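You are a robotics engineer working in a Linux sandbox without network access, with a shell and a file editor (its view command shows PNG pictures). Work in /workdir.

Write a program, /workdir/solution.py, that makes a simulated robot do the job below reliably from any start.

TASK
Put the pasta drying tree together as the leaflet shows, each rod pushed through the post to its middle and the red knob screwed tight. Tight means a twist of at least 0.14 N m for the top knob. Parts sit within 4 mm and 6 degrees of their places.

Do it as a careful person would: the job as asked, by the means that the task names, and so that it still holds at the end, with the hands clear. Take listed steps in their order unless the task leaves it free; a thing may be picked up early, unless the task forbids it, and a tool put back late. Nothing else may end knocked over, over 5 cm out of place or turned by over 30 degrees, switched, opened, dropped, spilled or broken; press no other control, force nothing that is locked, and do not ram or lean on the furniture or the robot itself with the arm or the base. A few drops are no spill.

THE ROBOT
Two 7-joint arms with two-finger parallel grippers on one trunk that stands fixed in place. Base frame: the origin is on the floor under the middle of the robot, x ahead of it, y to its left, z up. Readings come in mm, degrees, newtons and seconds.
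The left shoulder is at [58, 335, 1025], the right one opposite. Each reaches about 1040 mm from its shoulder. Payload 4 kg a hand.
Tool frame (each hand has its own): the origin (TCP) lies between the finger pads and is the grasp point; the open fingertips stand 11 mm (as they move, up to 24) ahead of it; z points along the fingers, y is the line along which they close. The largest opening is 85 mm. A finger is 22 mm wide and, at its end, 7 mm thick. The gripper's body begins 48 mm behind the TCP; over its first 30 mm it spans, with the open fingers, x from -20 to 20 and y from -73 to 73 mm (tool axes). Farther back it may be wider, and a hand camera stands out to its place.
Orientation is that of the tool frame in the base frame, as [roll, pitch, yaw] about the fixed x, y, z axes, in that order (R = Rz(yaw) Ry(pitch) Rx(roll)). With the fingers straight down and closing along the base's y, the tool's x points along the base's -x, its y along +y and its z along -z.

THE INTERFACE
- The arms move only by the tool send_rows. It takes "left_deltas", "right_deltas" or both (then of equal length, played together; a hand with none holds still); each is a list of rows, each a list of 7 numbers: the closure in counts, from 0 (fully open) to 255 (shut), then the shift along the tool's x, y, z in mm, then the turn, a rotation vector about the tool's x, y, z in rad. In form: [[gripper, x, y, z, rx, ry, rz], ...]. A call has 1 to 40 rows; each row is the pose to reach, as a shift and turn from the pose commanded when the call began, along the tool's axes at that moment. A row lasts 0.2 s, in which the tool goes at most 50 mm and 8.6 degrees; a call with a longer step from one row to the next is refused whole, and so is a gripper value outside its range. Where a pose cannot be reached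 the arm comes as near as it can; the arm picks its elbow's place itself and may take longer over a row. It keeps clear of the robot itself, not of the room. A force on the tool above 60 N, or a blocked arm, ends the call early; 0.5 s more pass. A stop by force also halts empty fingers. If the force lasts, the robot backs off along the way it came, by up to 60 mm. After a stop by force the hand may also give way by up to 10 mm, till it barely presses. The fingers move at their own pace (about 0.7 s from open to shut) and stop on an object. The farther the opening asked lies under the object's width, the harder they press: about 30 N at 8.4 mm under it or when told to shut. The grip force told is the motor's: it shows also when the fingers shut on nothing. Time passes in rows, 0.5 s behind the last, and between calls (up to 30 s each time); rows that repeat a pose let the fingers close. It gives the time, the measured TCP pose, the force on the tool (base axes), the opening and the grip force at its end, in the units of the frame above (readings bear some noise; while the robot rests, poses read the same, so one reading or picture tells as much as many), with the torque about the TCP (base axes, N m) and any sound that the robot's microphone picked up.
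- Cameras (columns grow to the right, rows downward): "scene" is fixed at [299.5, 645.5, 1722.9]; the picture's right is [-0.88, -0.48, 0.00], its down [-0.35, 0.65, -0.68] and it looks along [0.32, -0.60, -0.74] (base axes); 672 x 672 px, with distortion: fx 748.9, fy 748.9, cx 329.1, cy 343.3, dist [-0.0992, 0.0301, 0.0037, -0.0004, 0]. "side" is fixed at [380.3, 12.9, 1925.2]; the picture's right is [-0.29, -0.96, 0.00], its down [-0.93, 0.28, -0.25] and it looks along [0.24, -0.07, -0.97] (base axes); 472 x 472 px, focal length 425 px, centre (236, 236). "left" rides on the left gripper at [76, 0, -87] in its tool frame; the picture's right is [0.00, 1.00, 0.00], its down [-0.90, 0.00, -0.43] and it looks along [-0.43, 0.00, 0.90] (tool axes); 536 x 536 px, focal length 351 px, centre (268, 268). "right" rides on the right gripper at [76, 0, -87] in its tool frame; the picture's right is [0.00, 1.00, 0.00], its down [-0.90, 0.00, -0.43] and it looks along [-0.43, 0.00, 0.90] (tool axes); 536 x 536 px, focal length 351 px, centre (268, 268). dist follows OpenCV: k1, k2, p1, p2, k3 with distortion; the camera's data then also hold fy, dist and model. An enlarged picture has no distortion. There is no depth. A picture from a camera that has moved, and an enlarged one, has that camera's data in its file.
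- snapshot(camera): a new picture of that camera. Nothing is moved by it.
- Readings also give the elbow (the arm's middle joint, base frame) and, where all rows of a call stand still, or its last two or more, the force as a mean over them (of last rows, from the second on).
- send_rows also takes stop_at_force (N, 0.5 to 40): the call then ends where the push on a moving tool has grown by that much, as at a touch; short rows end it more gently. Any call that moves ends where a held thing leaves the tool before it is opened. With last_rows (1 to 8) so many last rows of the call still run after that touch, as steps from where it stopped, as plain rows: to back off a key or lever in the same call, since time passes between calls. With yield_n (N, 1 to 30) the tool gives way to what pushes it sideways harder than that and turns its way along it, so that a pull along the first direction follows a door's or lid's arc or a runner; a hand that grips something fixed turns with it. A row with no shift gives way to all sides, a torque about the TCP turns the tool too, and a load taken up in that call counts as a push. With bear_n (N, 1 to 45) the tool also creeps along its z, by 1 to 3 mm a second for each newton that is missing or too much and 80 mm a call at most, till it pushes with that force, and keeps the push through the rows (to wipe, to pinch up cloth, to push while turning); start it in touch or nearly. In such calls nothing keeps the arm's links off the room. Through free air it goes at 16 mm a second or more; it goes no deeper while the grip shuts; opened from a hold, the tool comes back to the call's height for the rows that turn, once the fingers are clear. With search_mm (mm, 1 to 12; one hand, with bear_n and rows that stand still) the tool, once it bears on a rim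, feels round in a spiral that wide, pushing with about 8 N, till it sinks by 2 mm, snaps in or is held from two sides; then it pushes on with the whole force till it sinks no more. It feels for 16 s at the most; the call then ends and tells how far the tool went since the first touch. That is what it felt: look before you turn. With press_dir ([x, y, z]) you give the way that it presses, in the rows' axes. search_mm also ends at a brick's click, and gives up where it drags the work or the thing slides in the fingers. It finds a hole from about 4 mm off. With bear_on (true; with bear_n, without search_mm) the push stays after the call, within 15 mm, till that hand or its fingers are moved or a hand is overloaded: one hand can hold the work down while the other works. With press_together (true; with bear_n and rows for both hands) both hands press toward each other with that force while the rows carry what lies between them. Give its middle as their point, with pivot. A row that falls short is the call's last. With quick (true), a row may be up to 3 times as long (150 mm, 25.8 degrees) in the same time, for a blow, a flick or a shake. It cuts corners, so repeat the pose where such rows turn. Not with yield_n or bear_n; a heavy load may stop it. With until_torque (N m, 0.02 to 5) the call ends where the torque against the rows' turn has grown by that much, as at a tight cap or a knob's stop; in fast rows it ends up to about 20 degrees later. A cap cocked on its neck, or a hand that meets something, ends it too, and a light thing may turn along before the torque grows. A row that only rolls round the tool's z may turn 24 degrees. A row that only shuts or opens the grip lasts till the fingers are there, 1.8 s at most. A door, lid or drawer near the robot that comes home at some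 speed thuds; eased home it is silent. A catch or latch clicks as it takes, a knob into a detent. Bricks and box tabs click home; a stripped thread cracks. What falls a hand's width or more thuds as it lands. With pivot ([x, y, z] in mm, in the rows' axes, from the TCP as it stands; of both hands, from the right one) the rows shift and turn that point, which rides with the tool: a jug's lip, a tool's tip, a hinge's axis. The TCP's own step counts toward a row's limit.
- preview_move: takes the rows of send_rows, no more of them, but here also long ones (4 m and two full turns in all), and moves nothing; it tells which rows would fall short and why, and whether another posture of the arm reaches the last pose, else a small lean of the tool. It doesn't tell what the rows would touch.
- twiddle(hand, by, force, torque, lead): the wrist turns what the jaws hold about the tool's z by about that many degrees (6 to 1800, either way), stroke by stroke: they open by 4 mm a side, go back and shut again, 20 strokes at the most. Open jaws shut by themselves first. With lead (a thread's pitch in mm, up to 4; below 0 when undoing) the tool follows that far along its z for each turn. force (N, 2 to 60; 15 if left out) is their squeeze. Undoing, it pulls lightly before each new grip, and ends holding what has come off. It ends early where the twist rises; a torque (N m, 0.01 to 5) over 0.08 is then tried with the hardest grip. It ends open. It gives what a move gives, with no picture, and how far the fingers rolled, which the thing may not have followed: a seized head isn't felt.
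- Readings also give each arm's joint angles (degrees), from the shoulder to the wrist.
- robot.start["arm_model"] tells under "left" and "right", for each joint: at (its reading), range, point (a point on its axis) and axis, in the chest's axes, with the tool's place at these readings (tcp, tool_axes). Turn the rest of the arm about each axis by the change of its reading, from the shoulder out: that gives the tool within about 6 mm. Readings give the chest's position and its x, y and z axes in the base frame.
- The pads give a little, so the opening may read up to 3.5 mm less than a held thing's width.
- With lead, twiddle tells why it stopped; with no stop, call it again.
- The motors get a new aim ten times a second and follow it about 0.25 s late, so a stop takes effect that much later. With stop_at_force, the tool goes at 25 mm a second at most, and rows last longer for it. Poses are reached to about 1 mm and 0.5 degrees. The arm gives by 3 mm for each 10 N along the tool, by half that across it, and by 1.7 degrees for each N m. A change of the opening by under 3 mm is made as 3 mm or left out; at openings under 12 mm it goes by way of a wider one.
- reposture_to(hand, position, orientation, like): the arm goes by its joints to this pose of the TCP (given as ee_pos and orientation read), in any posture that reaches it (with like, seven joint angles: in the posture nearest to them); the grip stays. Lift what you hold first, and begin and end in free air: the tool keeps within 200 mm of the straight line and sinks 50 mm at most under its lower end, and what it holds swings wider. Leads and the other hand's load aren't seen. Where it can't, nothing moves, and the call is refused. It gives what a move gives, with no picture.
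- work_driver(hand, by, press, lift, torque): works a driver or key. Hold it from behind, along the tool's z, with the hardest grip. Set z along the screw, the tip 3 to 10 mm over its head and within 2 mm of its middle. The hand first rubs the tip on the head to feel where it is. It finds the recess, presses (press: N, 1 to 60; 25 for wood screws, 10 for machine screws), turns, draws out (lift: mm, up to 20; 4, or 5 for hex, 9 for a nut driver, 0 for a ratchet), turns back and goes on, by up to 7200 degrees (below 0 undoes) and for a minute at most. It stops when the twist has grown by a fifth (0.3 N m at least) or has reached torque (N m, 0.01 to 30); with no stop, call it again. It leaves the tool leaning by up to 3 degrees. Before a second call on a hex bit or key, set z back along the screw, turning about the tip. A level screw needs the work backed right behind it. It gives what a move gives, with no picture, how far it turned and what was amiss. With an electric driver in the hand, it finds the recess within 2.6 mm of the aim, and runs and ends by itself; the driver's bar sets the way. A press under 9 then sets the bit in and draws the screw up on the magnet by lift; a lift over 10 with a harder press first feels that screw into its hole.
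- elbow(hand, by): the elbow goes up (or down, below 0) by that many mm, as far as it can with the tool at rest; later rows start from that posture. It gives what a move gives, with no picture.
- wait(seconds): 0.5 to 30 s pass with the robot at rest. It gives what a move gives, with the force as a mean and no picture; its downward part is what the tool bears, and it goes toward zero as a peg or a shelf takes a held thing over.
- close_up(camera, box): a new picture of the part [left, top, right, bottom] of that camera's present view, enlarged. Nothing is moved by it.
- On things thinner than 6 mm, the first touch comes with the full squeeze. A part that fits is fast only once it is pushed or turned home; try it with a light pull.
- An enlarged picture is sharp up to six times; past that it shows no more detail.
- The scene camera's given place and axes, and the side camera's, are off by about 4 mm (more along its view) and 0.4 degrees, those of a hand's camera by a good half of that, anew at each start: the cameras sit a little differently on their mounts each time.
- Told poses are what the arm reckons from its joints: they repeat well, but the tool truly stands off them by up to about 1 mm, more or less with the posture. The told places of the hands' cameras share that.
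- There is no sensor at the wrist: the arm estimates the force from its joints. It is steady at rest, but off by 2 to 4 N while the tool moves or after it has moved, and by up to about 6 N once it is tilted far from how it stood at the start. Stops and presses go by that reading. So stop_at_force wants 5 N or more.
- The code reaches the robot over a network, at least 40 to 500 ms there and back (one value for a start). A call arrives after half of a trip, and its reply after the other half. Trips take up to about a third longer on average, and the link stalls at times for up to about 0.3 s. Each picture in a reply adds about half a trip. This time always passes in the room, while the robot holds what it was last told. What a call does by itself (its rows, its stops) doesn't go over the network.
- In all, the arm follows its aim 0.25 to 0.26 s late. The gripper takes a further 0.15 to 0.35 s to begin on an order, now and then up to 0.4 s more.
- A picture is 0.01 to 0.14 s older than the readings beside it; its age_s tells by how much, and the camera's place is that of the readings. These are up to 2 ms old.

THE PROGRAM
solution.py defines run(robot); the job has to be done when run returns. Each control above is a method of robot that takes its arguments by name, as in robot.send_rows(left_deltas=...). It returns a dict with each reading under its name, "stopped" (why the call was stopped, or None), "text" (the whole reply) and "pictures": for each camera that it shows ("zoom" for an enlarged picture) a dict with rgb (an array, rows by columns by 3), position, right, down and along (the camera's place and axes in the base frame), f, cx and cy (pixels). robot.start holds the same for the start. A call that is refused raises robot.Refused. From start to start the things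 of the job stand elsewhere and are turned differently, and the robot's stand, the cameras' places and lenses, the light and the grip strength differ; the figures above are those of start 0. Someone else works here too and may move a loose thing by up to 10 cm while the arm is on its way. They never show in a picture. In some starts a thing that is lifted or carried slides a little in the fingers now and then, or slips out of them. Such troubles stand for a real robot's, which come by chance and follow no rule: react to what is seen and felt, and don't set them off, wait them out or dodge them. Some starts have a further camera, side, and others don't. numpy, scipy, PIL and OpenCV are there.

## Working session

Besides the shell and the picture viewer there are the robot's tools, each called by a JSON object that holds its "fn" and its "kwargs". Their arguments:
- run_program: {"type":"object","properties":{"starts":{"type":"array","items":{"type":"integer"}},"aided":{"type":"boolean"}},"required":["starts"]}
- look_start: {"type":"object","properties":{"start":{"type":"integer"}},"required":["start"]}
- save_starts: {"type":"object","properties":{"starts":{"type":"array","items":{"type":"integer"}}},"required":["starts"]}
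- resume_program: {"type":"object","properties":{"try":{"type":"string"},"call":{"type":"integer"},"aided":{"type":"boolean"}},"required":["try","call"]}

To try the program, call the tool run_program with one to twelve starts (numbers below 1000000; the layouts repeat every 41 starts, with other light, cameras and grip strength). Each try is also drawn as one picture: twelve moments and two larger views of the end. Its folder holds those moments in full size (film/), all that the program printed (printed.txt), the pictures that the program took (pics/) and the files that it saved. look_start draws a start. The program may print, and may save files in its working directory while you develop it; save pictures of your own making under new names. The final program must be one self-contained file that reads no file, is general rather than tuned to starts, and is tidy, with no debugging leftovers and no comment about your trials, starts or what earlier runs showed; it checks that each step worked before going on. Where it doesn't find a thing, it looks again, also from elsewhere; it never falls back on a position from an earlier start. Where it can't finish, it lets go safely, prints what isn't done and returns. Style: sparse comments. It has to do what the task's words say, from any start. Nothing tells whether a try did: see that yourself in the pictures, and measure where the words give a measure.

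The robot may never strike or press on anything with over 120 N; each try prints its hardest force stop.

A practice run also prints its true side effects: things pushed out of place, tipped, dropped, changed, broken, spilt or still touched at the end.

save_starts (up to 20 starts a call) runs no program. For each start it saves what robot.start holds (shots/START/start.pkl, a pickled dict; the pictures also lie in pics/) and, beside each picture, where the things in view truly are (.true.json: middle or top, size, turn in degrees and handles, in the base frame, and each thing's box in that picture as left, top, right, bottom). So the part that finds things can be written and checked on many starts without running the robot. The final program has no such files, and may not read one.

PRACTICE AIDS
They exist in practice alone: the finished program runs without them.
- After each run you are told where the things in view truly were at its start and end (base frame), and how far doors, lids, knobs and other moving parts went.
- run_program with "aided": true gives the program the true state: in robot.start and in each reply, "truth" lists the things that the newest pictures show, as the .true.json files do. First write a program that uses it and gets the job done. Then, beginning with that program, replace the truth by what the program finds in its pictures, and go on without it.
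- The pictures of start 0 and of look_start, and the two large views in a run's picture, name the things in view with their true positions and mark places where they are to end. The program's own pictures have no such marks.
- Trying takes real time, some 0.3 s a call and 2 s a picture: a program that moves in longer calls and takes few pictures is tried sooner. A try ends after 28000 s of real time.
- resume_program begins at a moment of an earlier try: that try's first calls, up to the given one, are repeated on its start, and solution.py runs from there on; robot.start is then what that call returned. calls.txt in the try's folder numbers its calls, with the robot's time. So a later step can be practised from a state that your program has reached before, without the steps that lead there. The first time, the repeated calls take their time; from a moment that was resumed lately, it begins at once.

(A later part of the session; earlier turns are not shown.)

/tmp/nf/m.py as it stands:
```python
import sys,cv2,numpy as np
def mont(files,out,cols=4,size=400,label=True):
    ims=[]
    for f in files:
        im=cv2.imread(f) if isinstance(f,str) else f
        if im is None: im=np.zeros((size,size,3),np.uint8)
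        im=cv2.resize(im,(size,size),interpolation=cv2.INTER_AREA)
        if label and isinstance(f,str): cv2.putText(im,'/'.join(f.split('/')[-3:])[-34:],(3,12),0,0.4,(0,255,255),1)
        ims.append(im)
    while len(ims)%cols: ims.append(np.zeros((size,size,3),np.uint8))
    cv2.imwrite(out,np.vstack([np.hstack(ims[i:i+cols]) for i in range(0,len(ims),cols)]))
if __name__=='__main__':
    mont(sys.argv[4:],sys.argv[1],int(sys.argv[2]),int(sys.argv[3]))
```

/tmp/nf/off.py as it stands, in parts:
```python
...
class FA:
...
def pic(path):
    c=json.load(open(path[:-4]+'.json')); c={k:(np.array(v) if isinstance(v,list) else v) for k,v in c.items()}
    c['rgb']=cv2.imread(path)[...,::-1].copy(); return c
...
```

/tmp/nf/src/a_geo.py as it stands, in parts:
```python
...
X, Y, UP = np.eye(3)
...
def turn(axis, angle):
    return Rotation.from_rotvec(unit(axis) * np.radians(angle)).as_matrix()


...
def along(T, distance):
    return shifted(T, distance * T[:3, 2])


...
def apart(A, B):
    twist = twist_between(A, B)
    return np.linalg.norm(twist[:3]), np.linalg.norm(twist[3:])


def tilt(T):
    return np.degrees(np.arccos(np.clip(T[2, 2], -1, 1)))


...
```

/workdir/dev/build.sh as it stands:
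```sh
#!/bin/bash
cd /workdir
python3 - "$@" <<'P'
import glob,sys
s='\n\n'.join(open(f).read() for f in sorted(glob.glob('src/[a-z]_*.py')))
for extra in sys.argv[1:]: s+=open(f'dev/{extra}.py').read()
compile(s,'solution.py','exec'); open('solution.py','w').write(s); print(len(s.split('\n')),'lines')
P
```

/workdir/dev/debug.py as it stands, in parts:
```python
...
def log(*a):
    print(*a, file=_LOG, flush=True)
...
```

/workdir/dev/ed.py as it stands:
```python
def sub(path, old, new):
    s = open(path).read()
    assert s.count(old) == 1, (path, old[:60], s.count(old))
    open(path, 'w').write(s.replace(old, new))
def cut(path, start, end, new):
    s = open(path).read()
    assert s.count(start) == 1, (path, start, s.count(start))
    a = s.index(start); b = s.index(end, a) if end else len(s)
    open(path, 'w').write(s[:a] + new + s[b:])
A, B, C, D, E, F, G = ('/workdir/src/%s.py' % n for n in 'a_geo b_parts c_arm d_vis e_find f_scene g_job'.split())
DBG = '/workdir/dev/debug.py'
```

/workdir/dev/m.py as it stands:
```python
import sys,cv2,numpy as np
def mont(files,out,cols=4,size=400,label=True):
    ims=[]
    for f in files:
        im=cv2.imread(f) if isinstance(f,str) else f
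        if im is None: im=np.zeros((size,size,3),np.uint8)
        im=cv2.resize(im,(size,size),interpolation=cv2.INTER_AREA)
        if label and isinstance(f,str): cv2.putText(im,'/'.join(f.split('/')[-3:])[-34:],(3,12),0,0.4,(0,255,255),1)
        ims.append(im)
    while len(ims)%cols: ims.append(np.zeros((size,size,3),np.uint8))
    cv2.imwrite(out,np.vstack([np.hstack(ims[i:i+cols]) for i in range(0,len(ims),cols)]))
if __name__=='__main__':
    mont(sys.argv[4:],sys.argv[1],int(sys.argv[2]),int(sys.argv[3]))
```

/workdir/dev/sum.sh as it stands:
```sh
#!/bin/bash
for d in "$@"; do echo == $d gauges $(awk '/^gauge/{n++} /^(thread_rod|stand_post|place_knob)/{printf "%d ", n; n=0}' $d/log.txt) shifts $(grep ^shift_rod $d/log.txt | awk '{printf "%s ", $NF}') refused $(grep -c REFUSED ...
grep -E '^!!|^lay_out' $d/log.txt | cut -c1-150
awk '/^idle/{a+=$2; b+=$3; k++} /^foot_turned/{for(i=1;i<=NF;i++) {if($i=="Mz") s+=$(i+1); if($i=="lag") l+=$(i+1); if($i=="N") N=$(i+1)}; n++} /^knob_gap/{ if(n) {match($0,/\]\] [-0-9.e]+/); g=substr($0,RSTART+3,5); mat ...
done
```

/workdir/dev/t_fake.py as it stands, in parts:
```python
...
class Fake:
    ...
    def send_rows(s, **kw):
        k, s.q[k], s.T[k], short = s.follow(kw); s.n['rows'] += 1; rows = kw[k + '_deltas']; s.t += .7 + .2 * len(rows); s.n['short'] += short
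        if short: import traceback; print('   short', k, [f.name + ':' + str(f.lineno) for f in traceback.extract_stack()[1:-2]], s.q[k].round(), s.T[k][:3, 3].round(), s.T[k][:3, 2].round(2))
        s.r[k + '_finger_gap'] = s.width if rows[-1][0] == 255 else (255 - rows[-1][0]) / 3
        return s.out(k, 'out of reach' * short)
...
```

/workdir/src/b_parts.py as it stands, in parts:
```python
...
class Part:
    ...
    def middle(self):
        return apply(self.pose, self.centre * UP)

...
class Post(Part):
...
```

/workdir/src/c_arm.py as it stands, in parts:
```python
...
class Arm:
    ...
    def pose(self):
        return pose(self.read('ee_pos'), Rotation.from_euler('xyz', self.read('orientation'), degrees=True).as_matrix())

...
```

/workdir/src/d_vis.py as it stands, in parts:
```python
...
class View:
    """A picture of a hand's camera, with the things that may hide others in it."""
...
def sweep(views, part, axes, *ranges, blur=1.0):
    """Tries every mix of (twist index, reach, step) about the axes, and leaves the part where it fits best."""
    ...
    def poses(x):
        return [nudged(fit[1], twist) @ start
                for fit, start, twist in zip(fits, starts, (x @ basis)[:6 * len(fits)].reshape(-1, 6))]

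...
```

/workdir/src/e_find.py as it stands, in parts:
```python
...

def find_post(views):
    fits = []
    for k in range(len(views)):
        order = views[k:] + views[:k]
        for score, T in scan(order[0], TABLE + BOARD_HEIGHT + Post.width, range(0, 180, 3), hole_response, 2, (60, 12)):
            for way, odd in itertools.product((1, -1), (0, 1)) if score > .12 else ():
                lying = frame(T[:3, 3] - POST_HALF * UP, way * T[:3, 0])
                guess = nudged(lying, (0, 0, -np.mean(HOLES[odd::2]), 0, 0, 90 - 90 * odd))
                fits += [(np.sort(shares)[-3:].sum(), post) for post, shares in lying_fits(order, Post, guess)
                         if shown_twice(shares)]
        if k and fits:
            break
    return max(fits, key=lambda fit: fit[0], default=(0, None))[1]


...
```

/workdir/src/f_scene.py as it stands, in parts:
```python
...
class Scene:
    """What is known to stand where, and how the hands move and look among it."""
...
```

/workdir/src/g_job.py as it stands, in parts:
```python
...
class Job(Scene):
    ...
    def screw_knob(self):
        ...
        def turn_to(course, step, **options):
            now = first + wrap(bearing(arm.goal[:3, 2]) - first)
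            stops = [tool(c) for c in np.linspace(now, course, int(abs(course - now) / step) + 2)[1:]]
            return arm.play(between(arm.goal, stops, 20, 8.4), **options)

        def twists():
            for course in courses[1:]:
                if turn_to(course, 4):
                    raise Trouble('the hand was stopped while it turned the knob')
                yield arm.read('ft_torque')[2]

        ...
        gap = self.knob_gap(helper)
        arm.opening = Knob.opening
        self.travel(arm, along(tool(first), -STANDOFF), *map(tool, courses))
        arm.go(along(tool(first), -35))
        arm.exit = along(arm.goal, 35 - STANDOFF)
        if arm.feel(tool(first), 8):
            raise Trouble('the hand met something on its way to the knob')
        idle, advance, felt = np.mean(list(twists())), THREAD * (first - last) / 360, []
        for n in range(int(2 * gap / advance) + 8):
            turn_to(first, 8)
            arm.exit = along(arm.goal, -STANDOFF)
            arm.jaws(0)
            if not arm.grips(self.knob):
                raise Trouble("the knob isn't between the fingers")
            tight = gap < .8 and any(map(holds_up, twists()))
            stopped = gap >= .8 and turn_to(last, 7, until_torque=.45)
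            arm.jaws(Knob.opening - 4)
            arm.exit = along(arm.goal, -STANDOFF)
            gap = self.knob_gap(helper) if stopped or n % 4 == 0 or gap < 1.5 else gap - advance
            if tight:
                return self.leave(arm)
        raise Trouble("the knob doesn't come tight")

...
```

```bash
cd /workdir && dev/sum.sh runs/032* | cut -c1-260; cd dev; python3 t_off2.py 032; cd ..; grep -n -B12 -A14 '^!! thread_rod' runs/032_start83/log.txt | cut -c1-230; grep -n -B8 -A10 '^!! grasp' runs/032_start86/log.txt | cut -c1-230
```

```text
== runs/032_start57 gauges 2 1 1 3 1 1 1 1 1 2 shifts refused 1 footturn 0 blind 0
0.07/-0.05 g0.257 y117.0 | 0.14/0.12 g-0.04 y31.0 | 0.40/0.39 g0.052 y31.0 | N 28.1 10
== runs/032_start82 gauges 2 1 2 1 1 1 1 1 1 2 shifts 1 5 refused 2 footturn 0 blind 0
0.02/-0.02 g0.287 y-123.0 | 0.08/0.24 g0.048 y163.0 | 0.59/0.53 g0.008 y163.0 | N 33.0 11
== runs/032_start83 gauges 2 1 1 1 1 1 1 1 2 2 shifts 0 refused 0 footturn 0 blind 0
!! thread_rod call 230 t=397.6: the rod slipped out of the left hand
!! measure_rods call 252 t=429.8: rod 6 isn't to be seen in the post
-0.04/0.01 g0.239 y134.0 | 0.13/0.27 g-0.11 y72.0 | 0.34/0.43 g-0.07 y71.0 | 0.36/0.37 g0.081 y71.0 | N 28.7 11
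== runs/032_start86 gauges 2 1 1 1 1 1 1 1 1 2 shifts 3 refused 3 footturn 0 blind 0
!! grasp call 74 t=149.4: the left hand met something on its way to the post
!! stand_post call 74 t=149.4: the left hand met something on its way to the post
0.06/0.01 g0.271 y | -0.05/0.06 g-0.20 y85.0 | 0.23/0.29 g-0.34 y21.0 | N 43.4 10
elev 0 5 rms 0.56 max 1.0 >2: 0
elev 20 26 rms 0.70 max 2.0 >2: 0
elev 30 1 rms 0.30 max 0.3 >2: 0
elev 40 54 rms 0.51 max 1.1 >2: 0
elev 50 58 rms 0.47 max 1.0 >2: 0
obl 0 115 rms 0.49 max 1.1 >2: 0
obl 10 17 rms 0.36 max 1.0 >2: 0
obl 20 1 rms 0.68 max 0.7 >2: 0
obl 30 5 rms 0.53 max 1.0 >2: 0
obl 40 6 rms 1.28 max 2.0 >2: 0
ends 0 0 False
ends 1 0 False
ends 2 144 rms 0.54 max 2.0 >2: 0
('032_start82/d023', 1) [-1.96 25.55 45.02  2.    0.92  1.  ]
137-  213 send r [546.3, -76.6, 925.9] F [-1.3, 1.3, 1.2] M [-0.16, -0.32, -0.09] 9.9 [ 40  26  12 102   6  31 -26]  
138-unmoved call 214 t=369.2 cpu 0.0 True [[94]] base [0.  1.1 0.1] held [-0.4  0.5 -0.5]
139-  215 send r [686.0, -51.9, 923.2] F [-1.3, 2.4, 0.1] M [-0.09, -0.36, -0.15] 9.9 [ 31  42   8  72   2  44 -18]  
140-measure_rods call 218 t=379.0 cpu 0.1 [[96]] [ 1.3 -1.2  0.3 -0.5 -0.2] [array([-0.1,  0.9,  0.6])]
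141-thread_rod call 218 t=379.0 cpu 1.0 
142-plan_for call 218 t=379.0 cpu 0.3 left Hold(height=-45, pitch=-38, sink=12, rise=0) cost -29 at [679.  298.9 769. ] pick 3/52 place -80/52 roll -0
143-  220 repo l [596.0, 142.0, 990.4] F [0.9, 2.2, -0.5] M [-0.04, -0.02, -0.32] 28.5 [-52  80 -81 100  -5  28  71]  dq 29 dt 2.1 miss 1
144-  221 repo l [613.2, 138.3, 849.7] F [-0.6, 1.2, -1.5] M [-0.18, -0.32, 0.18] 28.5 [-33  59 -51 100 -12  19  56]  dq 29 dt 2.1 miss 3
145-  222 repo l [685.9, 242.8, 921.0] F [-0.2, -1.2, -1.7] M [0.05, -0.28, 0.19] 28.5 [-15  35 -22 102 -25  10  46]  dq 30 dt 2.0 miss 1
146-  223 repo l [540.4, 292.2, 889.2] F [0.5, -2.2, -1.0] M [0.48, 0.01, 0.43] 28.5 [ 20  22  15 133  -8 -11  -3]  dq 48 dt 3.2 miss 1
147-  228 send l [625.2, 295.5, 778.6] F [-0.7, -1.4, 0.8] M [0.26, -0.07, 0.25] 28.5 [ 12  44   7 120  -4 -22  -6]  
148-grasp call 229 t=396.5 cpu 0.2 [[100]] [-1.1 -0.2  0. ] gap 9.9
149:!! thread_rod call 230 t=397.6: the rod slipped out of the left hand
150-let_go call 231 t=399.0 cpu 0.0 
151-  234 repo l [521.4, 197.5, 1125.3] F [0.4, 0.6, -1.1] M [0.11, 0.01, -0.03] 85.2 [ 26   2   2  99  16  50 -30]  dq 66 dt 4.0 miss 2
152-watch call 235 t=404.8 cpu 0.1 left wanted 0 got -2/72 q [ 26   2   2  99  16  50 -30]
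153-  237 repo l [535.0, 276.7, 977.7] F [-0.7, -0.7, -0.1] M [0.12, -0.17, 0.22] 85.2 [-29  23 -41  99   9  49  16]  dq 55 dt 3.3 miss 2
154-  238 repo l [526.7, 392.2, 1069.2] F [-0.2, 0.6, 0.1] M [0.07, -0.09, 0.05] 85.2 [-85  44 -85 100   4  48  61]  dq 56 dt 3.2 miss 3
155-watch call 239 t=411.3 cpu 0.1 left wanted -50 got -50/57 q [-85  44 -85 100   4  48  61]
156-  242 repo r [535.3, -296.4, 1125.0] F [1.3, 3.6, 0.5] M [-0.45, 0.17, -0.4] 85.2 [ 10   0   4 100   4  47  -8]  dq 34 dt 2.4 miss 4
157-watch call 243 t=415.5 cpu 0.1 right wanted 0 got 1/72 q [ 10   0   4 100   4  47  -8]
158-  245 repo r [556.4, -362.6, 996.2] F [-0.1, 2.8, 1.8] M [-0.3, -0.16, -0.15] 85.2 [-37  24 -36  93   3  54  31]  dq 47 dt 2.9 miss 1
159-  246 repo r [540.4, -490.9, 1068.9] F [-0.2, 2.6, -1.0] M [0.01, -0.15, -0.36] 85.2 [-84  48 -76  86   1  60  72]  dq 47 dt 2.8 miss 3
160-watch call 247 t=421.2 cpu 0.1 right wanted 50 got 50/57 q [-84  48 -76  86   1  60  72]
161-  249 repo r [649.1, -104.7, 1045.4] F [-0.2, 0.6, 1.0] M [-0.01, 0.04, -0.18] 85.2 [-21  28 -40 102 -45  14  72]  dq 63 dt 5.1 miss 4
162-  250 repo r [521.6, -78.5, 1094.5] F [1.5, 3.0, 1.0] M [-0.04, 0.1, -0.37] 85.2 [ 42   5  -3 120 -97 -29  77]  dq 63 dt 3.5 miss 4
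163-watch call 251 t=429.8 cpu 0.1 right wanted 10 got 11/48 q [ 42   5  -3 120 -97 -29  77]
51-watch call 66 t=136.8 cpu 0.1 right wanted 3 got 3/63 q [  2  20  -1 134   0 -16   1]
52-identify call 67 t=136.8 cpu 15.9 True foot [ 785.9 -152.8  770. ] 67 post [729.2  27.8 766. ] standing False loose 8 odd [] fitted 0 knob (array([ 665. , -295.6,  772. ]), 0, array([-1. ,  0.4,  0. ]))
53-prepare call 67 t=136.8 cpu 20.8 
54-plan_for call 67 t=136.8 cpu 0.0 right Hold(height=24.0, pitch=55, sink=12.0, rise=0.0) cost -64 at [ 665.  -295.6  772. ] pick 30/55 place 30/55 roll 0
55-plan_for call 67 t=136.8 cpu 0.1 left Hold(height=125, pitch=-8, sink=12.0, rise=0.0) cost -27 at [729.2  27.8 766. ] pick -5/82 place -23/-8 roll 0
56-  69 repo l [690.5, 157.1, 998.9] F [1.4, 0.1, 0.1] M [0.13, 0.04, -0.04] 58.5 [-26  57 -73  67  36  62   6]  dq 48 dt 3.3 miss 2
57-  70 repo l [716.1, 28.9, 857.1] F [1.0, -2.1, 1.3] M [0.28, 0.0, -0.19] 58.5 [ 12  72 -63  37  64  83 -40]  dq 47 dt 3.2 miss 6
58-  74 send l [725.2, 27.3, 802.4] F [0.9, -1.0, 1.0] M [0.24, 0.26, -0.04] 58.5 [ 12  77 -63  36  66  80 -40] stopped in row 6 (left hand): the force on the tool changed by as much as was asked; the commanded pose now lies on th
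59:!! grasp call 74 t=149.4: the left hand met something on its way to the post
60-!! stand_post call 74 t=149.4: the left hand met something on its way to the post
61-let_go call 75 t=151.1 cpu 0.0 
62-  77 repo l [580.2, 83.9, 1124.6] F [2.0, -2.7, 0.7] M [0.47, 0.23, -0.11] 85.2 [ 34  16   0  81  22  57 -42]  dq 63 dt 3.7 miss 1
63-watch call 78 t=156.3 cpu 0.1 left wanted 0 got 2/72 q [ 34  16   0  81  22  57 -42]
64-  80 repo l [592.0, 175.2, 1005.4] F [2.2, -2.2, 0.3] M [0.25, 0.08, -0.11] 85.2 [-15  26 -36  91   8  46   7]  dq 50 dt 3.7 miss 3
65-  81 repo l [585.3, 278.5, 1069.1] F [2.3, -0.9, 1.8] M [0.42, 0.28, -0.03] 85.2 [-65  37 -76 100  -2  37  55]  dq 50 dt 3.2 miss 2
66-watch call 82 t=163.2 cpu 0.1 left wanted -50 got -50/57 q [-65  37 -76 100  -2  37  55]
67-  84 repo r [565.9, -383.9, 1125.6] F [-0.5, -0.1, -0.9] M [0.27, -0.19, -0.07] 85.2 [-9  5  0 96 -6 47 12]  dq 63 dt 4.5 miss 0
68-watch call 85 t=167.7 cpu 0.1 right wanted 0 got -1/72 q [-9  5  0 96 -6 47 12]
69-  87 repo r [596.4, -444.8, 1034.2] F [0.0, -1.3, 1.0] M [0.29, 0.07, 0.04] 85.2 [-42  28 -30  81  -6  60  47]  dq 35 dt 2.9 miss 2
```

```bash
cd /workdir && for f in runs/0[123]*/log.txt; do awk -v f=$f '/^grasp call/{g=$3} /^!! .*slipped/{ if (last!=$4) print f, "grasp at", g, $0; last=$4}' $f; done | cut -c1-170; for f in runs/0[23]*/log.txt; do grep -H '^!! grasp' $f; done | cut -c1-170; grep -h '^foot_turned' runs/032_start86/log.txt | tail -6 | cut -c1-120; ls runs | wc -l; du -sh runs
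```

```text
runs/023_start3/log.txt grasp at 217 !! let_go call 237 t=343.1: the rod slipped out of the left hand
runs/026_start0/log.txt grasp at 248 !! travel call 256 t=464.1: the rod slipped out of the left hand
runs/027_start45/log.txt grasp at 189 !! travel call 192 t=402.4: the rod slipped out of the left hand
runs/032_start83/log.txt grasp at 229 !! thread_rod call 230 t=397.6: the rod slipped out of the left hand
runs/024_start1/log.txt:!! grasp call 585 t=1002.6: the rod has moved
runs/028_start47/log.txt:!! grasp call 284 t=520.8: the rod isn't where it was
runs/030_start57/log.txt:!! grasp call 73 t=163.9: the left hand met something on its way to the post
runs/032_start86/log.txt:!! grasp call 74 t=149.4: the left hand met something on its way to the post
foot_turned call 498 t=901.0 cpu 0.0 False [[86]] 156.9 Mz 0.12 lag 0.23 N 43.0 [157.0]
foot_turned call 500 t=902.4 cpu 0.1 False [[84]] 156.9 Mz -0.04 lag 0.34 N 44.0 [157.0]
foot_turned call 502 t=903.9 cpu 0.0 False [[81]] 156.9 Mz 0.14 lag 0.36 N 44.2 [157.0]
foot_turned call 504 t=905.4 cpu 0.1 False [[84]] 156.9 Mz 0.76 lag 1.52 N 43.5 [157.0]
foot_turned call 506 t=906.9 cpu 0.0 False [[86]] 156.9 Mz 0.6 lag 1.16 N 43.3 [157.0]
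foot_turned call 508 t=908.4 cpu 0.0 False [[82]] 156.9 Mz 0.22 lag 0.89 N 43.4 [157.0]
76
2.8G	runs
```

```bash
cd /workdir/dev && python3 - <<'P'
from ed import *
sub(G, """        for n in range(int(2 * gap / advance) + 8):
""", """        strokes = int(gap / advance)
        for n in range(2 * strokes + 8):
""")
sub(G, """            tight = gap < .8 and any(map(holds_up, twists()))
            stopped = gap >= .8 and turn_to(last, 7, until_torque=.45)
""", """            nearly_down = gap < (2 if n > strokes else .8)
            tight = nearly_down and any(map(holds_up, twists()))
            stopped = not nearly_down and turn_to(last, 7, until_torque=.45)
""")
P
cat > fault.py <<'P'


# ---- fault injection: lets a carried part fall once
_FAULTS = {'post': 0, 'knob': 0, 'rod': 3}
_ARMED, _RNG = [False], [None]
def _drop(arm):
    name = arm.held.name; _FAULTS[name] = -1; _ARMED[0] = False
    log('== DROP', name, arm.held.middle, f'tilt {tilt(arm.held.pose):.0f}'); print('injected drop', name, arm.held.middle.round())
    key = arm.name + '_deltas'
    arm.robot.send_rows(**{key: [[int(255 - 3 * (arm.held.width + 25)), 0, 0, 0, 0, 0, 0]] * 6})
    arm.play([arm.goal])
_play2, _bend2, _travel2 = Arm.play, Arm.bend, Scene.travel
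def play(self, poses, **o):
    if _ARMED[0] and self.held and len(poses) > 6:
        _play2(self, poses[:_RNG[0].integers(3, len(poses))], **o); return _drop(self)
    return _play2(self, poses, **o)
def bend(self, *a):
    _bend2(self, *a)
    if _ARMED[0] and self.held: _drop(self)
def travel(self, arm, *a, **k):
    _RNG[0] = _RNG[0] or np.random.default_rng(int(abs(self.robot.start['left_ee_pos'][0]) * 10))
    if arm.held:
        _ARMED[0] = _FAULTS[arm.held.name] == 0; _FAULTS[arm.held.name] -= 1
    try: return _travel2(self, arm, *a, **k)
    finally: _ARMED[0] = False
Arm.play, Arm.bend, Scene.travel = play, bend, travel
P
cd .. && dev/build.sh debug fault
```

```text
2122 lines
```

{"fn": "run_program", "kwargs": {"starts": [84,85,87,88], "aided": true}}

```text
start 84: the program ran to its end; ended at 1015 s after 549 calls; force stops 0; side effects: none; picture: runs/033_start84/film.png
truly, at the start (base frame, mm): marble foot middle [731.0, -10.0, 755.0], turned -32.0 degrees; drilled post middle [731.0, 200.0, 766.0], turned -88.0 degrees; drying rod middle [723.0, 403.0, 769.0], turned -88.0 degrees; drying rod middle [725.0, 358.0, 769.0], turned -88.0 degrees; drying rod middle [726.0, 313.0, 769.0], turned -88.0 degrees; drying rod middle [728.0, 268.0, 769.0], turned -88.0 degrees; drying rod middle [721.0, -399.0, 769.0], turned -91.0 degrees; drying rod middle [722.0, -354.0, 769.0], turned -91.0 degrees; drying rod middle [723.0, -309.0, 769.0], turned -91.0 degrees; drying rod middle [724.0, -264.0, 769.0], turned -91.0 degrees; top knob middle [653.0, -185.0, 770.0], turned -94.0 degrees; post board middle [727.0, 298.0, 755.0], turned -88.0 degrees; rod board middle [724.0, -294.0, 755.0], turned -91.0 degrees
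truly, at the end (base frame, mm): marble foot middle [731.0, -10.0, 755.0], turned -32.0 degrees; drilled post middle [731.0, -10.0, 877.0], turned -121.0 degrees; drying rod middle [731.0, -10.0, 930.0], turned -122.0 degrees; drying rod middle [731.0, -10.0, 890.0], turned -122.0 degrees; drying rod middle [731.0, -9.0, 970.0], turned -121.0 degrees; drying rod middle [731.0, -10.0, 850.0], turned -123.0 degrees; drying rod middle [731.0, -10.0, 950.0], turned -32.0 degrees; drying rod middle [730.0, -11.0, 910.0], turned -31.0 degrees; drying rod middle [730.0, -11.0, 870.0], turned -33.0 degrees; drying rod middle [730.0, -11.0, 830.0], turned -33.0 degrees; top knob middle [832.0, -35.0, 757.0], turned -1.0 degrees
injected drop post [727. 193. 917.]
stand the post: the post slipped out of the left hand
injected drop rod [703. 277. 820.]
fit rod 4: the rod slipped out of the left hand
injected drop knob [ 725.  -48. 1059.]
screw the knob on: the knob slipped out of the right hand
screw the knob on: the knob can't be taken the right way
screw the knob on: the knob can't be taken the right way
screw the knob on: the knob can't be taken the right way
screw the knob on: the knob can't be taken the right way
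screw the knob on: the knob can't be taken the right way
screw the knob on: the knob can't be taken the right way
Not done: screw the knob on, check the rods, clear the hands
time 1015.0 calls 549 cpu 150 MB 312

start 85: the program ran to its end; ended at 1176 s after 657 calls; force stops 0; side effects: none; picture: runs/033_start85/film.png
truly, at the start (base frame, mm): marble foot middle [711.0, 64.0, 755.0], turned -81.0 degrees; drilled post middle [734.0, 250.0, 766.0], turned -86.0 degrees; drying rod middle [719.0, 453.0, 769.0], turned -86.0 degrees; drying rod middle [722.0, 408.0, 769.0], turned -86.0 degrees; drying rod middle [725.0, 363.0, 769.0], turned -86.0 degrees; drying rod middle [728.0, 318.0, 769.0], turned -86.0 degrees; drying rod middle [760.0, -375.0, 769.0], turned -86.0 degrees; drying rod middle [757.0, -330.0, 769.0], turned -86.0 degrees; drying rod middle [754.0, -285.0, 769.0], turned -86.0 degrees; drying rod middle [751.0, -241.0, 769.0], turned -86.0 degrees; top knob middle [718.0, -164.0, 770.0], turned 93.0 degrees
truly, at the end (base frame, mm): marble foot middle [711.0, 64.0, 755.0], turned -81.0 degrees; drilled post middle [711.0, 64.0, 877.0], turned 98.0 degrees; drying rod middle [711.0, 65.0, 950.0], turned -172.0 degrees; drying rod middle [711.0, 65.0, 910.0], turned -173.0 degrees; drying rod middle [711.0, 65.0, 870.0], turned -173.0 degrees; drying rod middle [711.0, 66.0, 830.0], turned -173.0 degrees; drying rod middle [712.0, 64.0, 930.0], turned -82.0 degrees; drying rod middle [711.0, 64.0, 890.0], turned -83.0 degrees; drying rod middle [711.0, 64.0, 970.0], turned -82.0 degrees; drying rod middle [711.0, 64.0, 850.0], turned -83.0 degrees; top knob middle [711.0, 64.0, 1016.0], turned -54.0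 degrees; post board middle [726.0, 348.0, 755.0], turned -86.0 degrees
injected drop post [725. 153. 924.]
stand the post: the post slipped out of the left hand
injected drop rod [ 731. -266.  804.]
fit rod 4: the rod slipped out of the right hand
injected drop knob [ 709.   60. 1060.]
screw the knob on: the knob slipped out of the right hand
The tree is put together.
time 1176.0 calls 657 cpu 90 MB 309

start 87: the program ran to its end; ended at 916 s after 482 calls; force stops 0; side effects: none; picture: runs/033_start87/film.png
truly, at the start (base frame, mm): marble foot middle [689.0, -41.0, 755.0], turned -162.0 degrees; drilled post middle [707.0, 143.0, 766.0], turned -91.0 degrees; drying rod middle [708.0, 346.0, 769.0], turned -91.0 degrees; drying rod middle [708.0, 301.0, 769.0], turned -91.0 degrees; drying rod middle [707.0, 256.0, 769.0], turned -91.0 degrees; drying rod middle [707.0, 211.0, 769.0], turned -91.0 degrees; drying rod middle [691.0, -431.0, 769.0], turned -89.0 degrees; drying rod middle [691.0, -386.0, 769.0], turned -89.0 degrees; drying rod middle [690.0, -341.0, 769.0], turned -89.0 degrees; drying rod middle [689.0, -296.0, 769.0], turned -89.0 degrees; top knob middle [608.0, -240.0, 770.0], turned -53.0 degrees; post board middle [707.0, 241.0, 755.0], turned -91.0 degrees
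truly, at the end (base frame, mm): marble foot middle [689.0, -41.0, 755.0], turned -162.0 degrees; drilled post middle [728.0, -155.0, 781.0], turned -163.0 degrees; drying rod middle [708.0, 346.0, 769.0], turned -91.0 degrees; drying rod middle [708.0, 301.0, 769.0], turned -91.0 degrees; drying rod middle [707.0, 256.0, 769.0], turned -91.0 degrees; drying rod middle [707.0, 211.0, 769.0], turned -91.0 degrees; drying rod middle [691.0, -431.0, 769.0], turned -89.0 degrees; drying rod middle [691.0, -386.0, 769.0], turned -89.0 degrees; drying rod middle [690.0, -341.0, 769.0], turned -89.0 degrees; drying rod middle [689.0, -296.0, 769.0], turned -89.0 degrees; top knob middle [608.0, -240.0, 770.0], turned -53.0 degrees; rod board middle [690.0, -326.0, 755.0], turned -89.0 degrees
stand the post: the post isn't where it was
injected drop post [698. -13. 948.]
stand the post: the post slipped out of the left hand
stand the post: the post doesn't go into the foot
stand the post: the post doesn't go into the foot
stand the post: the post doesn't go into the foot
stand the post: the post doesn't go into the foot
stand the post: the post doesn't go into the foot
Not done: stand the post, fit rod 1, fit rod 2, fit rod 3, fit rod 4, fit rod 5, fit rod 6, fit rod 7, fit rod 8, screw the knob on, check the rods, clear the hands
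time 916.3 calls 482 cpu 186 MB 350

start 88: the program ran to its end; ended at 1041 s after 616 calls; force stops 0; side effects: none; picture: runs/033_start88/film.png
truly, at the start (base frame, mm): marble foot middle [693.0, -59.0, 755.0], turned 31.0 degrees; drilled post middle [739.0, 125.0, 766.0], turned -93.0 degrees; drying rod middle [747.0, 328.0, 769.0], turned -93.0 degrees; drying rod middle [745.0, 283.0, 769.0], turned -93.0 degrees; drying rod middle [743.0, 238.0, 769.0], turned -93.0 degrees; drying rod middle [741.0, 193.0, 769.0], turned -93.0 degrees; drying rod middle [716.0, -446.0, 769.0], turned -95.0 degrees; drying rod middle [719.0, -401.0, 769.0], turned -95.0 degrees; drying rod middle [723.0, -356.0, 769.0], turned -95.0 degrees; drying rod middle [726.0, -311.0, 769.0], turned -95.0 degrees; top knob middle [645.0, -230.0, 770.0], turned -134.0 degrees; rod board middle [724.0, -341.0, 755.0], turned -95.0 degrees
truly, at the end (base frame, mm): marble foot middle [693.0, -59.0, 755.0], turned 31.0 degrees; drilled post middle [693.0, -59.0, 877.0], turned -150.0 degrees; drying rod middle [694.0, -60.0, 930.0], turned -151.0 degrees; drying rod middle [694.0, -60.0, 890.0], turned -151.0 degrees; drying rod middle [693.0, -59.0, 970.0], turned -150.0 degrees; drying rod middle [693.0, -59.0, 850.0], turned -151.0 degrees; drying rod middle [692.0, -59.0, 950.0], turned -60.0 degrees; drying rod middle [693.0, -59.0, 910.0], turned -61.0 degrees; drying rod middle [693.0, -59.0, 870.0], turned -61.0 degrees; drying rod middle [693.0, -59.0, 830.0], turned -61.0 degrees; top knob middle [693.0, -59.0, 1016.0], turned 129.0 degrees; rod board middle [724.0, -341.0, 755.0], turned -95.0 degrees
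injected drop post [733. 128. 883.]
stand the post: the post slipped out of the left hand
injected drop rod [695. 187. 864.]
fit rod 4: the rod slipped out of the left hand
injected drop knob [ 667. -211.  910.]
screw the knob on: the knob slipped out of the right hand
The tree is put together.
time 1040.8 calls 616 cpu 67 MB 309
```

```bash
cd /workdir && grep -E '^(identify|plan_for|grasp|gauge|!!|==|lay_out|let_go)|stopped' runs/033_start87/log.txt | cut -c1-250 | head -48; ls runs/033_start87 | grep -E 'gauge.jpg|grasp.jpg' | head -20 | tr '\n' ' '
```

```text
identify call 68 t=135.0 cpu 15.4 True foot [689.8 -41.4 770. ] 18 post [701.5 143.1 766. ] standing False loose 8 odd [] fitted 0 knob (array([ 608.5, -241.1,  772. ]), 0, array([ 0.5, -1.1,  0. ]))
plan_for call 68 t=135.0 cpu 0.1 right Hold(height=24.0, pitch=55, sink=12.0, rise=0.0) cost -64 at [ 608.5 -241.1  772. ] pick 60/55 place 60/55 roll -0
plan_for call 68 t=135.0 cpu 0.0 left Hold(height=115, pitch=0, sink=12.0, rise=0.0) cost -55 at [701.5 143.1 766. ] pick 0/89 place -72/-0 roll 0
!! grasp call 73 t=143.4: the post isn't where it was
!! stand_post call 73 t=143.4: the post isn't where it was
let_go call 73 t=143.4 cpu 0.0 
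identify call 88 t=166.4 cpu 15.2 True foot [689.8 -41.2 770. ] 18 post [725.6 162.1 766. ] standing False loose 8 odd [] fitted 0 knob (array([ 608.5, -241.1,  772. ]), 0, array([ 0.5, -1.1,  0. ]))
plan_for call 88 t=166.4 cpu 0.0 left Hold(height=115, pitch=0, sink=12.0, rise=0.0) cost -36 at [725.6 162.1 766. ] pick 135/89 place -72/-0 roll 0
grasp call 96 t=193.7 cpu 0.1 [[95]] [1.  0.2 0. ] gap 32.1
== DROP post [698.1 -13.3 947.6] tilt 14
!! travel call 101 t=203.2: the post slipped out of the left hand
!! stand_post call 101 t=203.2: the post slipped out of the left hand
let_go call 102 t=204.6 cpu 0.0 
identify call 118 t=227.8 cpu 13.9 True foot [689.9 -41.2 770. ] 18 post [ 729.4 -143.5  782.7] standing False loose 8 odd [] fitted 0 knob (array([ 608.5, -241.1,  772. ]), 0, array([ 0.5, -1.1,  0. ]))
plan_for call 118 t=227.8 cpu 0.1 right Hold(height=115, pitch=0, sink=12.0, rise=0.0) cost -34 at [ 729.4 -143.5  782.7] pick 104/82 place 18/-0 roll 0
grasp call 126 t=253.0 cpu 0.1 [[90]] [-4.1 10.4  1.4] gap 32.1
gauge call 133 t=262.5 cpu 0.4 [[100, 0], [100, 78]] base [ 1.1 -1.2 -0.2] held [-0.2 -0.5 13.1] grip [ 2.9 -0.4 -1.6 -0.2 -0.3 -0.1] basetilt 0.0
gauge call 136 t=264.7 cpu 0.4 [[100, 0], [99, 72]] base [ 1.  -1.6 -0.2] held [ 0.2 -0.2 12.3] grip [ 2.7 -0.8 -1.9 -0.2 -0.3  0.1] basetilt 0.0
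  138 send r [676.2, -46.7, 875.4] F [-0.1, 2.8, 0.6] M [-0.27, -0.16, -0.44] 32.1 [-14 100 -67 114  20 -87  74] stopped in row 12 (right hand): the force on the tool changed by as much as was asked; the commanded pose now lies on the row's line, as 
gauge call 141 t=270.1 cpu 0.4 [[100, 0], [100, 81]] base [ 0.9 -1.7 -0.3] held [-0.1 -1.1 12.6] grip [ 2.8 -0.8 -2.  -0.2 -0.5  0. ] basetilt 0.0
  143 send r [676.2, -46.1, 875.6] F [-1.0, 2.5, 0.0] M [-0.11, -0.28, -0.53] 32.1 [-13 100 -68 114  19 -88  74] stopped in row 12 (right hand): the force on the tool changed by as much as was asked; the commanded pose now lies on the row's line, as 
gauge call 146 t=275.5 cpu 0.4 [[100, 0], [100, 78]] base [ 1.  -1.8 -0.3] held [ 0.6 -0.6 12.1] grip [ 3.1 -0.8 -1.7 -0.1 -0.4  0.1] basetilt 0.0
  148 send r [676.5, -46.2, 885.5] F [0.1, 1.4, -2.6] M [0.03, -0.29, -0.34] 32.1 [-14  99 -68 115  18 -87  74] stopped in row 7 (right hand): the force on the tool changed by as much as was asked; the commanded pose now lies on the row's line, as fa
gauge call 151 t=279.5 cpu 0.4 [[100, 0], [97, 76]] base [ 1.  -1.7 -0.4] held [ 0.5 -0.6 12.7] grip [ 2.5 -1.1 -2.  -0.2 -0.3  0. ] basetilt 0.0
  153 send r [675.4, -46.2, 875.8] F [-0.6, 1.0, 0.1] M [-0.18, -0.25, -0.19] 32.1 [-13  99 -67 115  19 -88  73] stopped in row 12 (right hand): the force on the tool changed by as much as was asked; the commanded pose now lies on the row's line, as 
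!! stand_post call 154 t=284.9: the post doesn't go into the foot
  158 send r [730.3, -152.4, 797.0] F [-4.2, -0.6, -0.7] M [0.04, -0.66, -0.07] 32.1 [10 68 -6 36 -2 76 96] stopped in row 14 (right hand): the force on the tool changed by as much as was asked; the commanded pose now lies on the row's line, as far a
let_go call 160 t=298.7 cpu 0.0 
identify call 193 t=354.8 cpu 27.5 True foot [689.9 -41.4 769.6] 18 post [ 728.6 -143.9  782.6] standing False loose 8 odd [] fitted 0 knob (array([ 608.5, -241.1,  772. ]), 0, array([ 0.5, -1.1,  0. ]))
plan_for call 193 t=354.8 cpu 0.1 right Hold(height=115, pitch=0, sink=12.0, rise=0.0) cost -33 at [ 728.6 -143.9  782.6] pick 106/82 place 18/-0 roll 0
grasp call 201 t=394.1 cpu 0.1 [[90]] [-4.  11.2  1.4] gap 32.1
gauge call 210 t=408.3 cpu 0.4 [[100, 3], [100, 79]] base [ 1.1 -1.6 -0.4] held [ 0.2 -0.6 12.4] grip [ 0.2 -0.5  0.2  0.  -0.   0.1] basetilt 0.0
gauge call 213 t=410.5 cpu 0.4 [[100, 0], [99, 75]] base [ 1.2 -1.8 -0.4] held [ 0.6 -1.3 12.5] grip [ 0.3 -0.7  0.2  0.   0.   0.1] basetilt 0.0
  215 send r [677.8, -45.5, 883.0] F [-1.4, 0.9, -0.5] M [-0.27, -0.06, -0.31] 32.1 [-14 100 -68 114  20 -87  75] stopped in row 7 (right hand): the force on the tool changed by as much as was asked; the commanded pose now lies on the row's line, as 
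gauge call 218 t=414.4 cpu 0.4 [[100, 0], [99, 81]] base [ 1.1 -1.8 -0.4] held [-0.1 -1.1 12.9] grip [ 0.6 -1.1  0.2 -0.1 -0.1  0.1] basetilt 0.0
  220 send r [678.2, -45.8, 873.3] F [-0.8, 3.8, 2.7] M [-0.34, -0.06, -0.52] 32.1 [-14 101 -67 114  20 -87  74] stopped in row 12 (right hand): the force on the tool changed by as much as was asked; the commanded pose now lies on the row's line, as 
gauge call 223 t=419.8 cpu 0.4 [[100, 0], [100, 77]] base [ 1.1 -1.8 -0.4] held [-0.  -0.9 12.5] grip [ 0.2 -0.8  0.1  0.   0.1  0.1] basetilt 0.0
  225 send r [677.5, -45.9, 873.1] F [-2.2, 0.7, 1.1] M [-0.27, -0.21, -0.28] 32.1 [-14 100 -67 114  20 -87  73] stopped in row 12 (right hand): the force on the tool changed by as much as was asked; the commanded pose now lies on the row's line, as 
gauge call 228 t=425.2 cpu 0.4 [[100, 0], [100, 79]] base [ 1.1 -1.8 -0.4] held [ 0.6 -0.9 12.9] grip [ 0.9 -0.8  0.3  0.1 -0.2  0.2] basetilt 0.0
  230 send r [678.0, -45.0, 873.3] F [-0.2, 3.2, 0.7] M [-0.22, -0.31, -0.64] 32.1 [-13 100 -67 114  20 -87  73] stopped in row 12 (right hand): the force on the tool changed by as much as was asked; the commanded pose now lies on the row's line, as 
!! stand_post call 231 t=430.7: the post doesn't go into the foot
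let_go call 237 t=443.8 cpu 0.0 
identify call 269 t=499.5 cpu 28.8 True foot [689.9 -41.5 769.6] 18 post [ 727.7 -144.3  782.8] standing False loose 8 odd [] fitted 0 knob (array([ 608.5, -241.1,  772. ]), 0, array([ 0.5, -1.1,  0. ]))
plan_for call 269 t=499.5 cpu 0.1 right Hold(height=115, pitch=0, sink=12.0, rise=0.0) cost -34 at [ 727.7 -144.3  782.8] pick 106/83 place 18/-0 roll 0
grasp call 277 t=540.1 cpu 0.1 [[90]] [-3.7 10.8  1.5] gap 32.1
gauge call 285 t=553.8 cpu 0.4 [[100, 3], [98, 80]] base [ 1.1 -1.6 -0.4] held [ 0.1 -0.4 12.2] grip [ 0.7 -0.2  1.1  0.1 -0.1  0.1] basetilt 0.0
gauge call 288 t=556.2 cpu 0.4 [[100, 0], [100, 76]] base [ 1.1 -1.6 -0.4] held [ 0.4 -1.2 12.6] grip [ 0.8 -0.4  0.7  0.1 -0.1  0.2] basetilt 0.0
  290 send r [677.7, -45.1, 882.4] F [-1.7, 1.1, -0.2] M [-0.42, -0.04, -0.33] 32.1 [-14 100 -68 114  19 -87  75] stopped in row 6 (right hand): the force on the tool changed by as much as was asked; the commanded pose now lies on the row's line, as 
v008_grasp.jpg v013_grasp.jpg v018_grasp.jpg v019_gauge.jpg v020_gauge.jpg v021_gauge.jpg v022_gauge.jpg v023_gauge.jpg v024_gauge.jpg v025_gauge.jpg v026_gauge.jpg v027_gauge.jpg v028_gauge.jpg v037_grasp.jpg v038_gauge.jpg v039_gauge.jpg v040_gauge.jpg v041_gauge.jpg v042_gauge.jpg v043_gauge.jpg 
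```

```bash
cd /workdir && grep -E '^(identify|plan_for|grasp|!!|==|lay_out|let_go)' runs/033_start84/log.txt | cut -c1-250 | tail -22 | head -8; ls runs/033_start84 | grep knob.jpg | tail -6 | tr '\n' ' '
```

```text
!! place_knob call 414 t=746.5: the knob can't be taken the right way
let_go call 414 t=746.5 cpu 0.0 
identify call 444 t=803.9 cpu 3.3 True foot [731.4 -10.1 769.9] 148 post [731.4 -10.1 870.9] standing True loose 0 odd [] fitted 8 knob (array([833.5, -34.1, 757.2]), 77, array([ 0.2, -0.5, -0.2]))
lay_out call 444 t=803.9 cpu 10.4 
!! plan_for call 444 t=803.9: the knob can't be taken the right way
!! place_knob call 444 t=803.9: the knob can't be taken the right way
let_go call 444 t=803.9 cpu 0.0 
identify call 474 t=859.7 cpu 3.2 True foot [731.5 -10.1 769.9] 148 post [731.5 -10.1 870.9] standing True loose 0 odd [] fitted 8 knob (array([833.5, -34.1, 757.2]), 77, array([ 0.2, -0.5, -0.2]))
v006_knob.jpg v007_knob.jpg v039_knob.jpg v070_knob.jpg v071_knob.jpg v072_knob.jpg 
```

```bash
cd /workdir && python3 dev/m.py /tmp/a.png 3 560 runs/033_start87/v014_survey.jpg runs/033_start87/v018_grasp.jpg runs/033_start87/v019_gauge.jpg runs/033_start87/v020_gauge.jpg runs/033_start84/v071_knob.jpg runs/033_start84/v068_survey.jpg
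```

```text
(no output)
```

View /tmp/a.png

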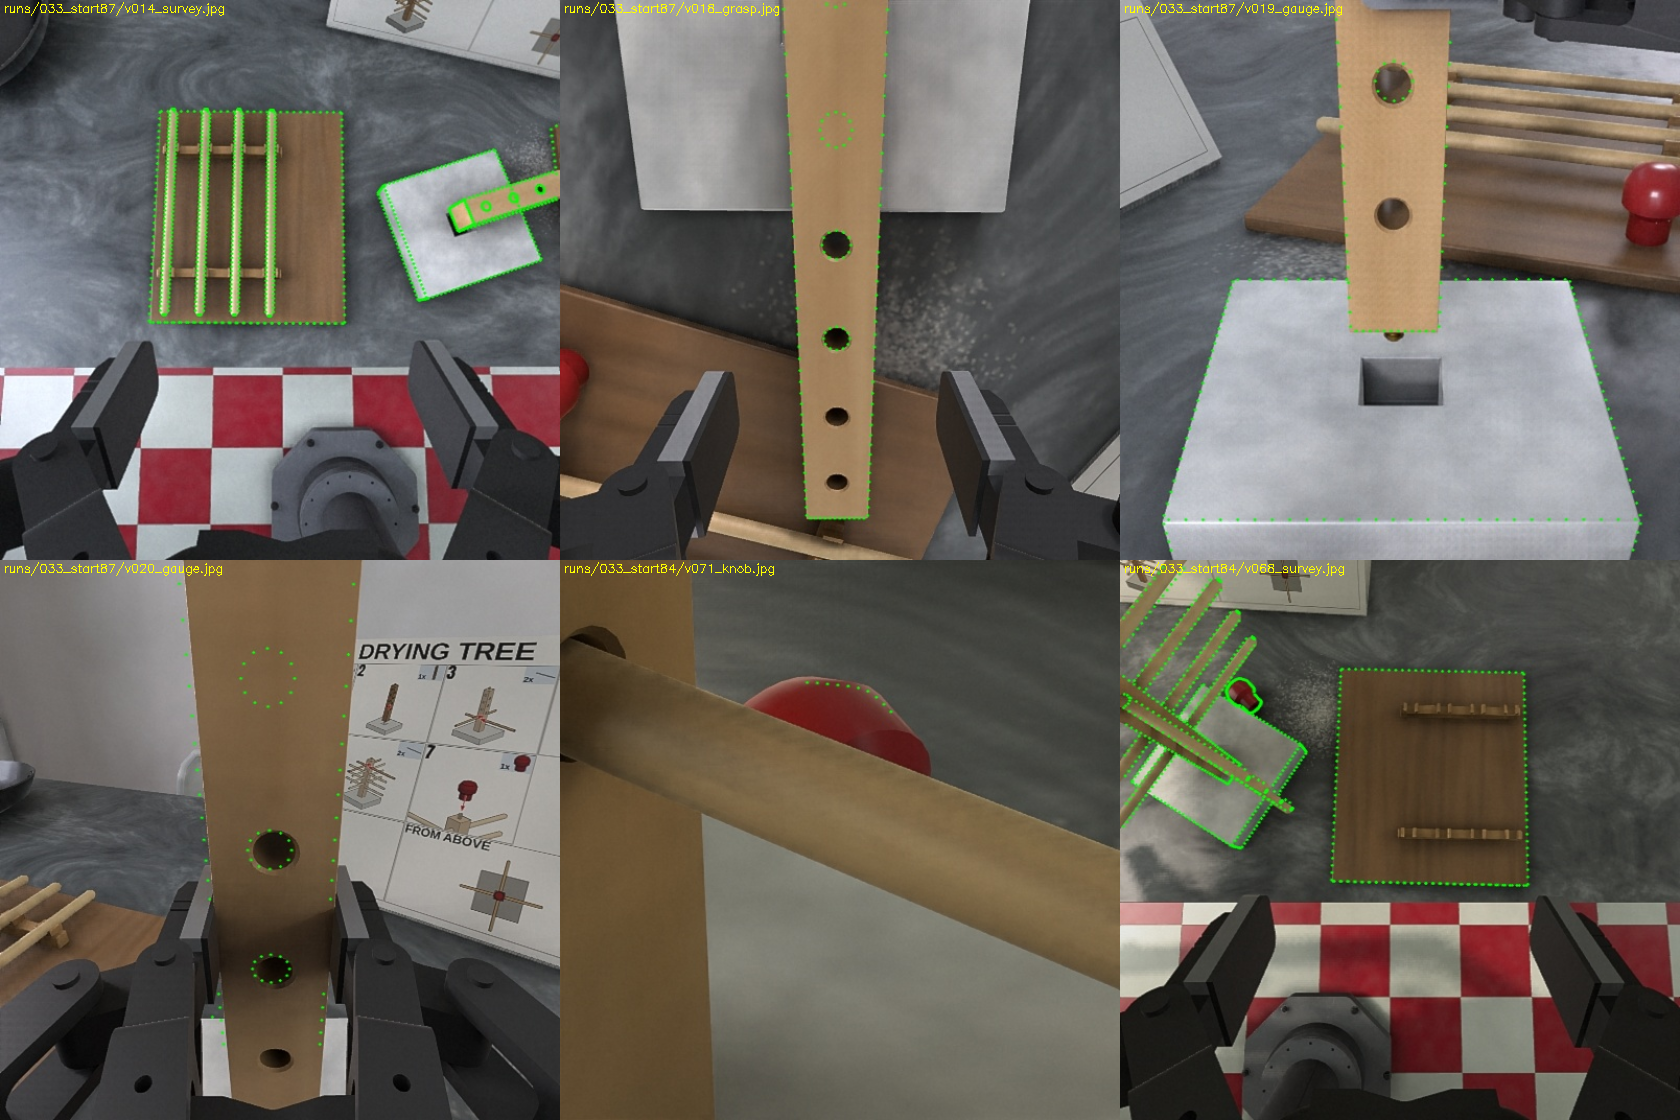

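```bash
cd /workdir/dev && python3 - <<'P'
from ed import *
sub(E, """def find_post(views):
""", '''def orient_post(views, post):
    """Turns the post end for end, or by a quarter, if its holes then fit the pictures better."""
    middle, fits = along(post.pose, post.centre), []
    for flip, quarter in itertools.product((0, 180), (0, 90)):
        way = Post(along(middle @ pose(axes=turn(X, flip) @ turn(UP, quarter)), -post.centre))
        fits.append((sweep(views, way, way.pose, (2, 3, 1)), way))
    return max(fits, key=lambda fit: fit[0])[1]


def find_post(views):
''')
sub(E, """        if k and fits:
            break
    return max(fits, key=lambda fit: fit[0], default=(0, None))[1]
""", """        if k and fits:
            break
    return orient_post(views, max(fits, key=lambda fit: fit[0])[1]) if fits else None
""")
P
cat > t_post.py <<'P'
from off import *
import off, re
def survey_views(run):
    out, cur = [], []
    for p in sorted(glob.glob(run + '/pics/*.png')):
        if '/000_' in p or not p.endswith(('left.png', 'right.png')): 
            if len(cur) >= 4: out.append(cur[:4])
            cur = []; continue
        cur.append(p)
    return out
_sw = off.sweep
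for run in sys.argv[1:]:
    for ps in survey_views(run)[:3]:
        vs = [View(pic(p), FA('left'), []) for p in ps]
        o = off.orient_post; off.orient_post = lambda v, p: p
        post = off.find_post(vs); off.orient_post = o
        if not post: print(run[-12:], ps[0][-14:], None); continue
        S = []
        def sw(*a, **k): S.append(_sw(*a, **k)); return S[-1]
        off.sweep = sw; new = o(vs, post); off.sweep = _sw
        print(run[-12:], ps[0][-14:], post.middle, post.axis, np.array(S) - S[0], apart(post.pose, new.pose)[1].round(), flush=True)
P
ls ../runs/033_start87/pics | grep png | head -30 | tr '\n' ' '; python3 t_post.py ../runs/033_start8[4578]
```

```text
000_left.png 000_right.png 000_scene.png 000_side.png 005_left.png 010_left.png 015_right.png 020_right.png 024_zoom.png 029_zoom.png 032_zoom.png 036_zoom.png 045_zoom.png 048_zoom.png 053_left.png 058_left.png 063_right.png 068_right.png 073_zoom.png 078_zoom.png 084_zoom.png 090_zoom.png 095_left.png 099_left.png 104_right.png 107_right.png 113_zoom.png 130_left.png 135_left.png 138_right.png /033_start84 s/005_left.png [726.1  199.54 767.19] [1.   0.03 0.  ] [   0.   -118.33  -41.35 -119.05] 0.0
/033_start84 s/053_left.png [726.65 199.46 766.  ] [1.   0.04 0.  ] [   0.   -111.69  -45.81 -113.53] 0.0
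/033_start84 s/103_left.png [727.34 193.94 766.  ] [ 0.99  0.1  -0.  ] [   0.   -114.76  -45.29 -115.73] 0.0
/033_start85 s/005_left.png [730.52 250.98 766.  ] [1.   0.07 0.  ] [  0.   -82.4  -24.05 -74.13] 0.0
/033_start85 s/051_left.png [729.97 250.4  766.  ] [1.   0.07 0.  ] [   0.   -113.73  -46.56 -115.73] 0.0
/033_start85 s/101_left.png [742.39  29.87 786.91] [ 1.   -0.01  0.  ] [   0.   -171.84  -65.42 -156.76] 0.0
/033_start87 s/005_left.png [703.05 137.94 756.  ] [ 1.   -0.01  0.  ] [  0.   -53.22 -26.77 -56.43] 0.0
/033_start87 s/053_left.png [699.4  143.71 769.5 ] [ 1.   -0.01 -0.  ] [  0.   -97.84 -43.4  -98.94] 0.0
/033_start87 s/095_left.png [723.06 162.59 769.7 ] [ 1.   -0.04 -0.01] [  0.   -99.05 -33.38 -90.49] 0.0
/033_start88 s/005_left.png [731.56 126.89 766.  ] [ 1.   -0.05  0.  ] [   0.   -149.88  -69.35 -158.29] 0.0
/033_start88 s/054_left.png [731.99 126.91 765.97] [ 1.   -0.05  0.  ] [   0.   -135.7   -60.89 -139.67] 0.0
/033_start88 s/105_left.png [731.93 127.52 765.67] [ 1.   -0.04  0.  ] [   0.   -136.19  -60.63 -139.87] 0.0
```

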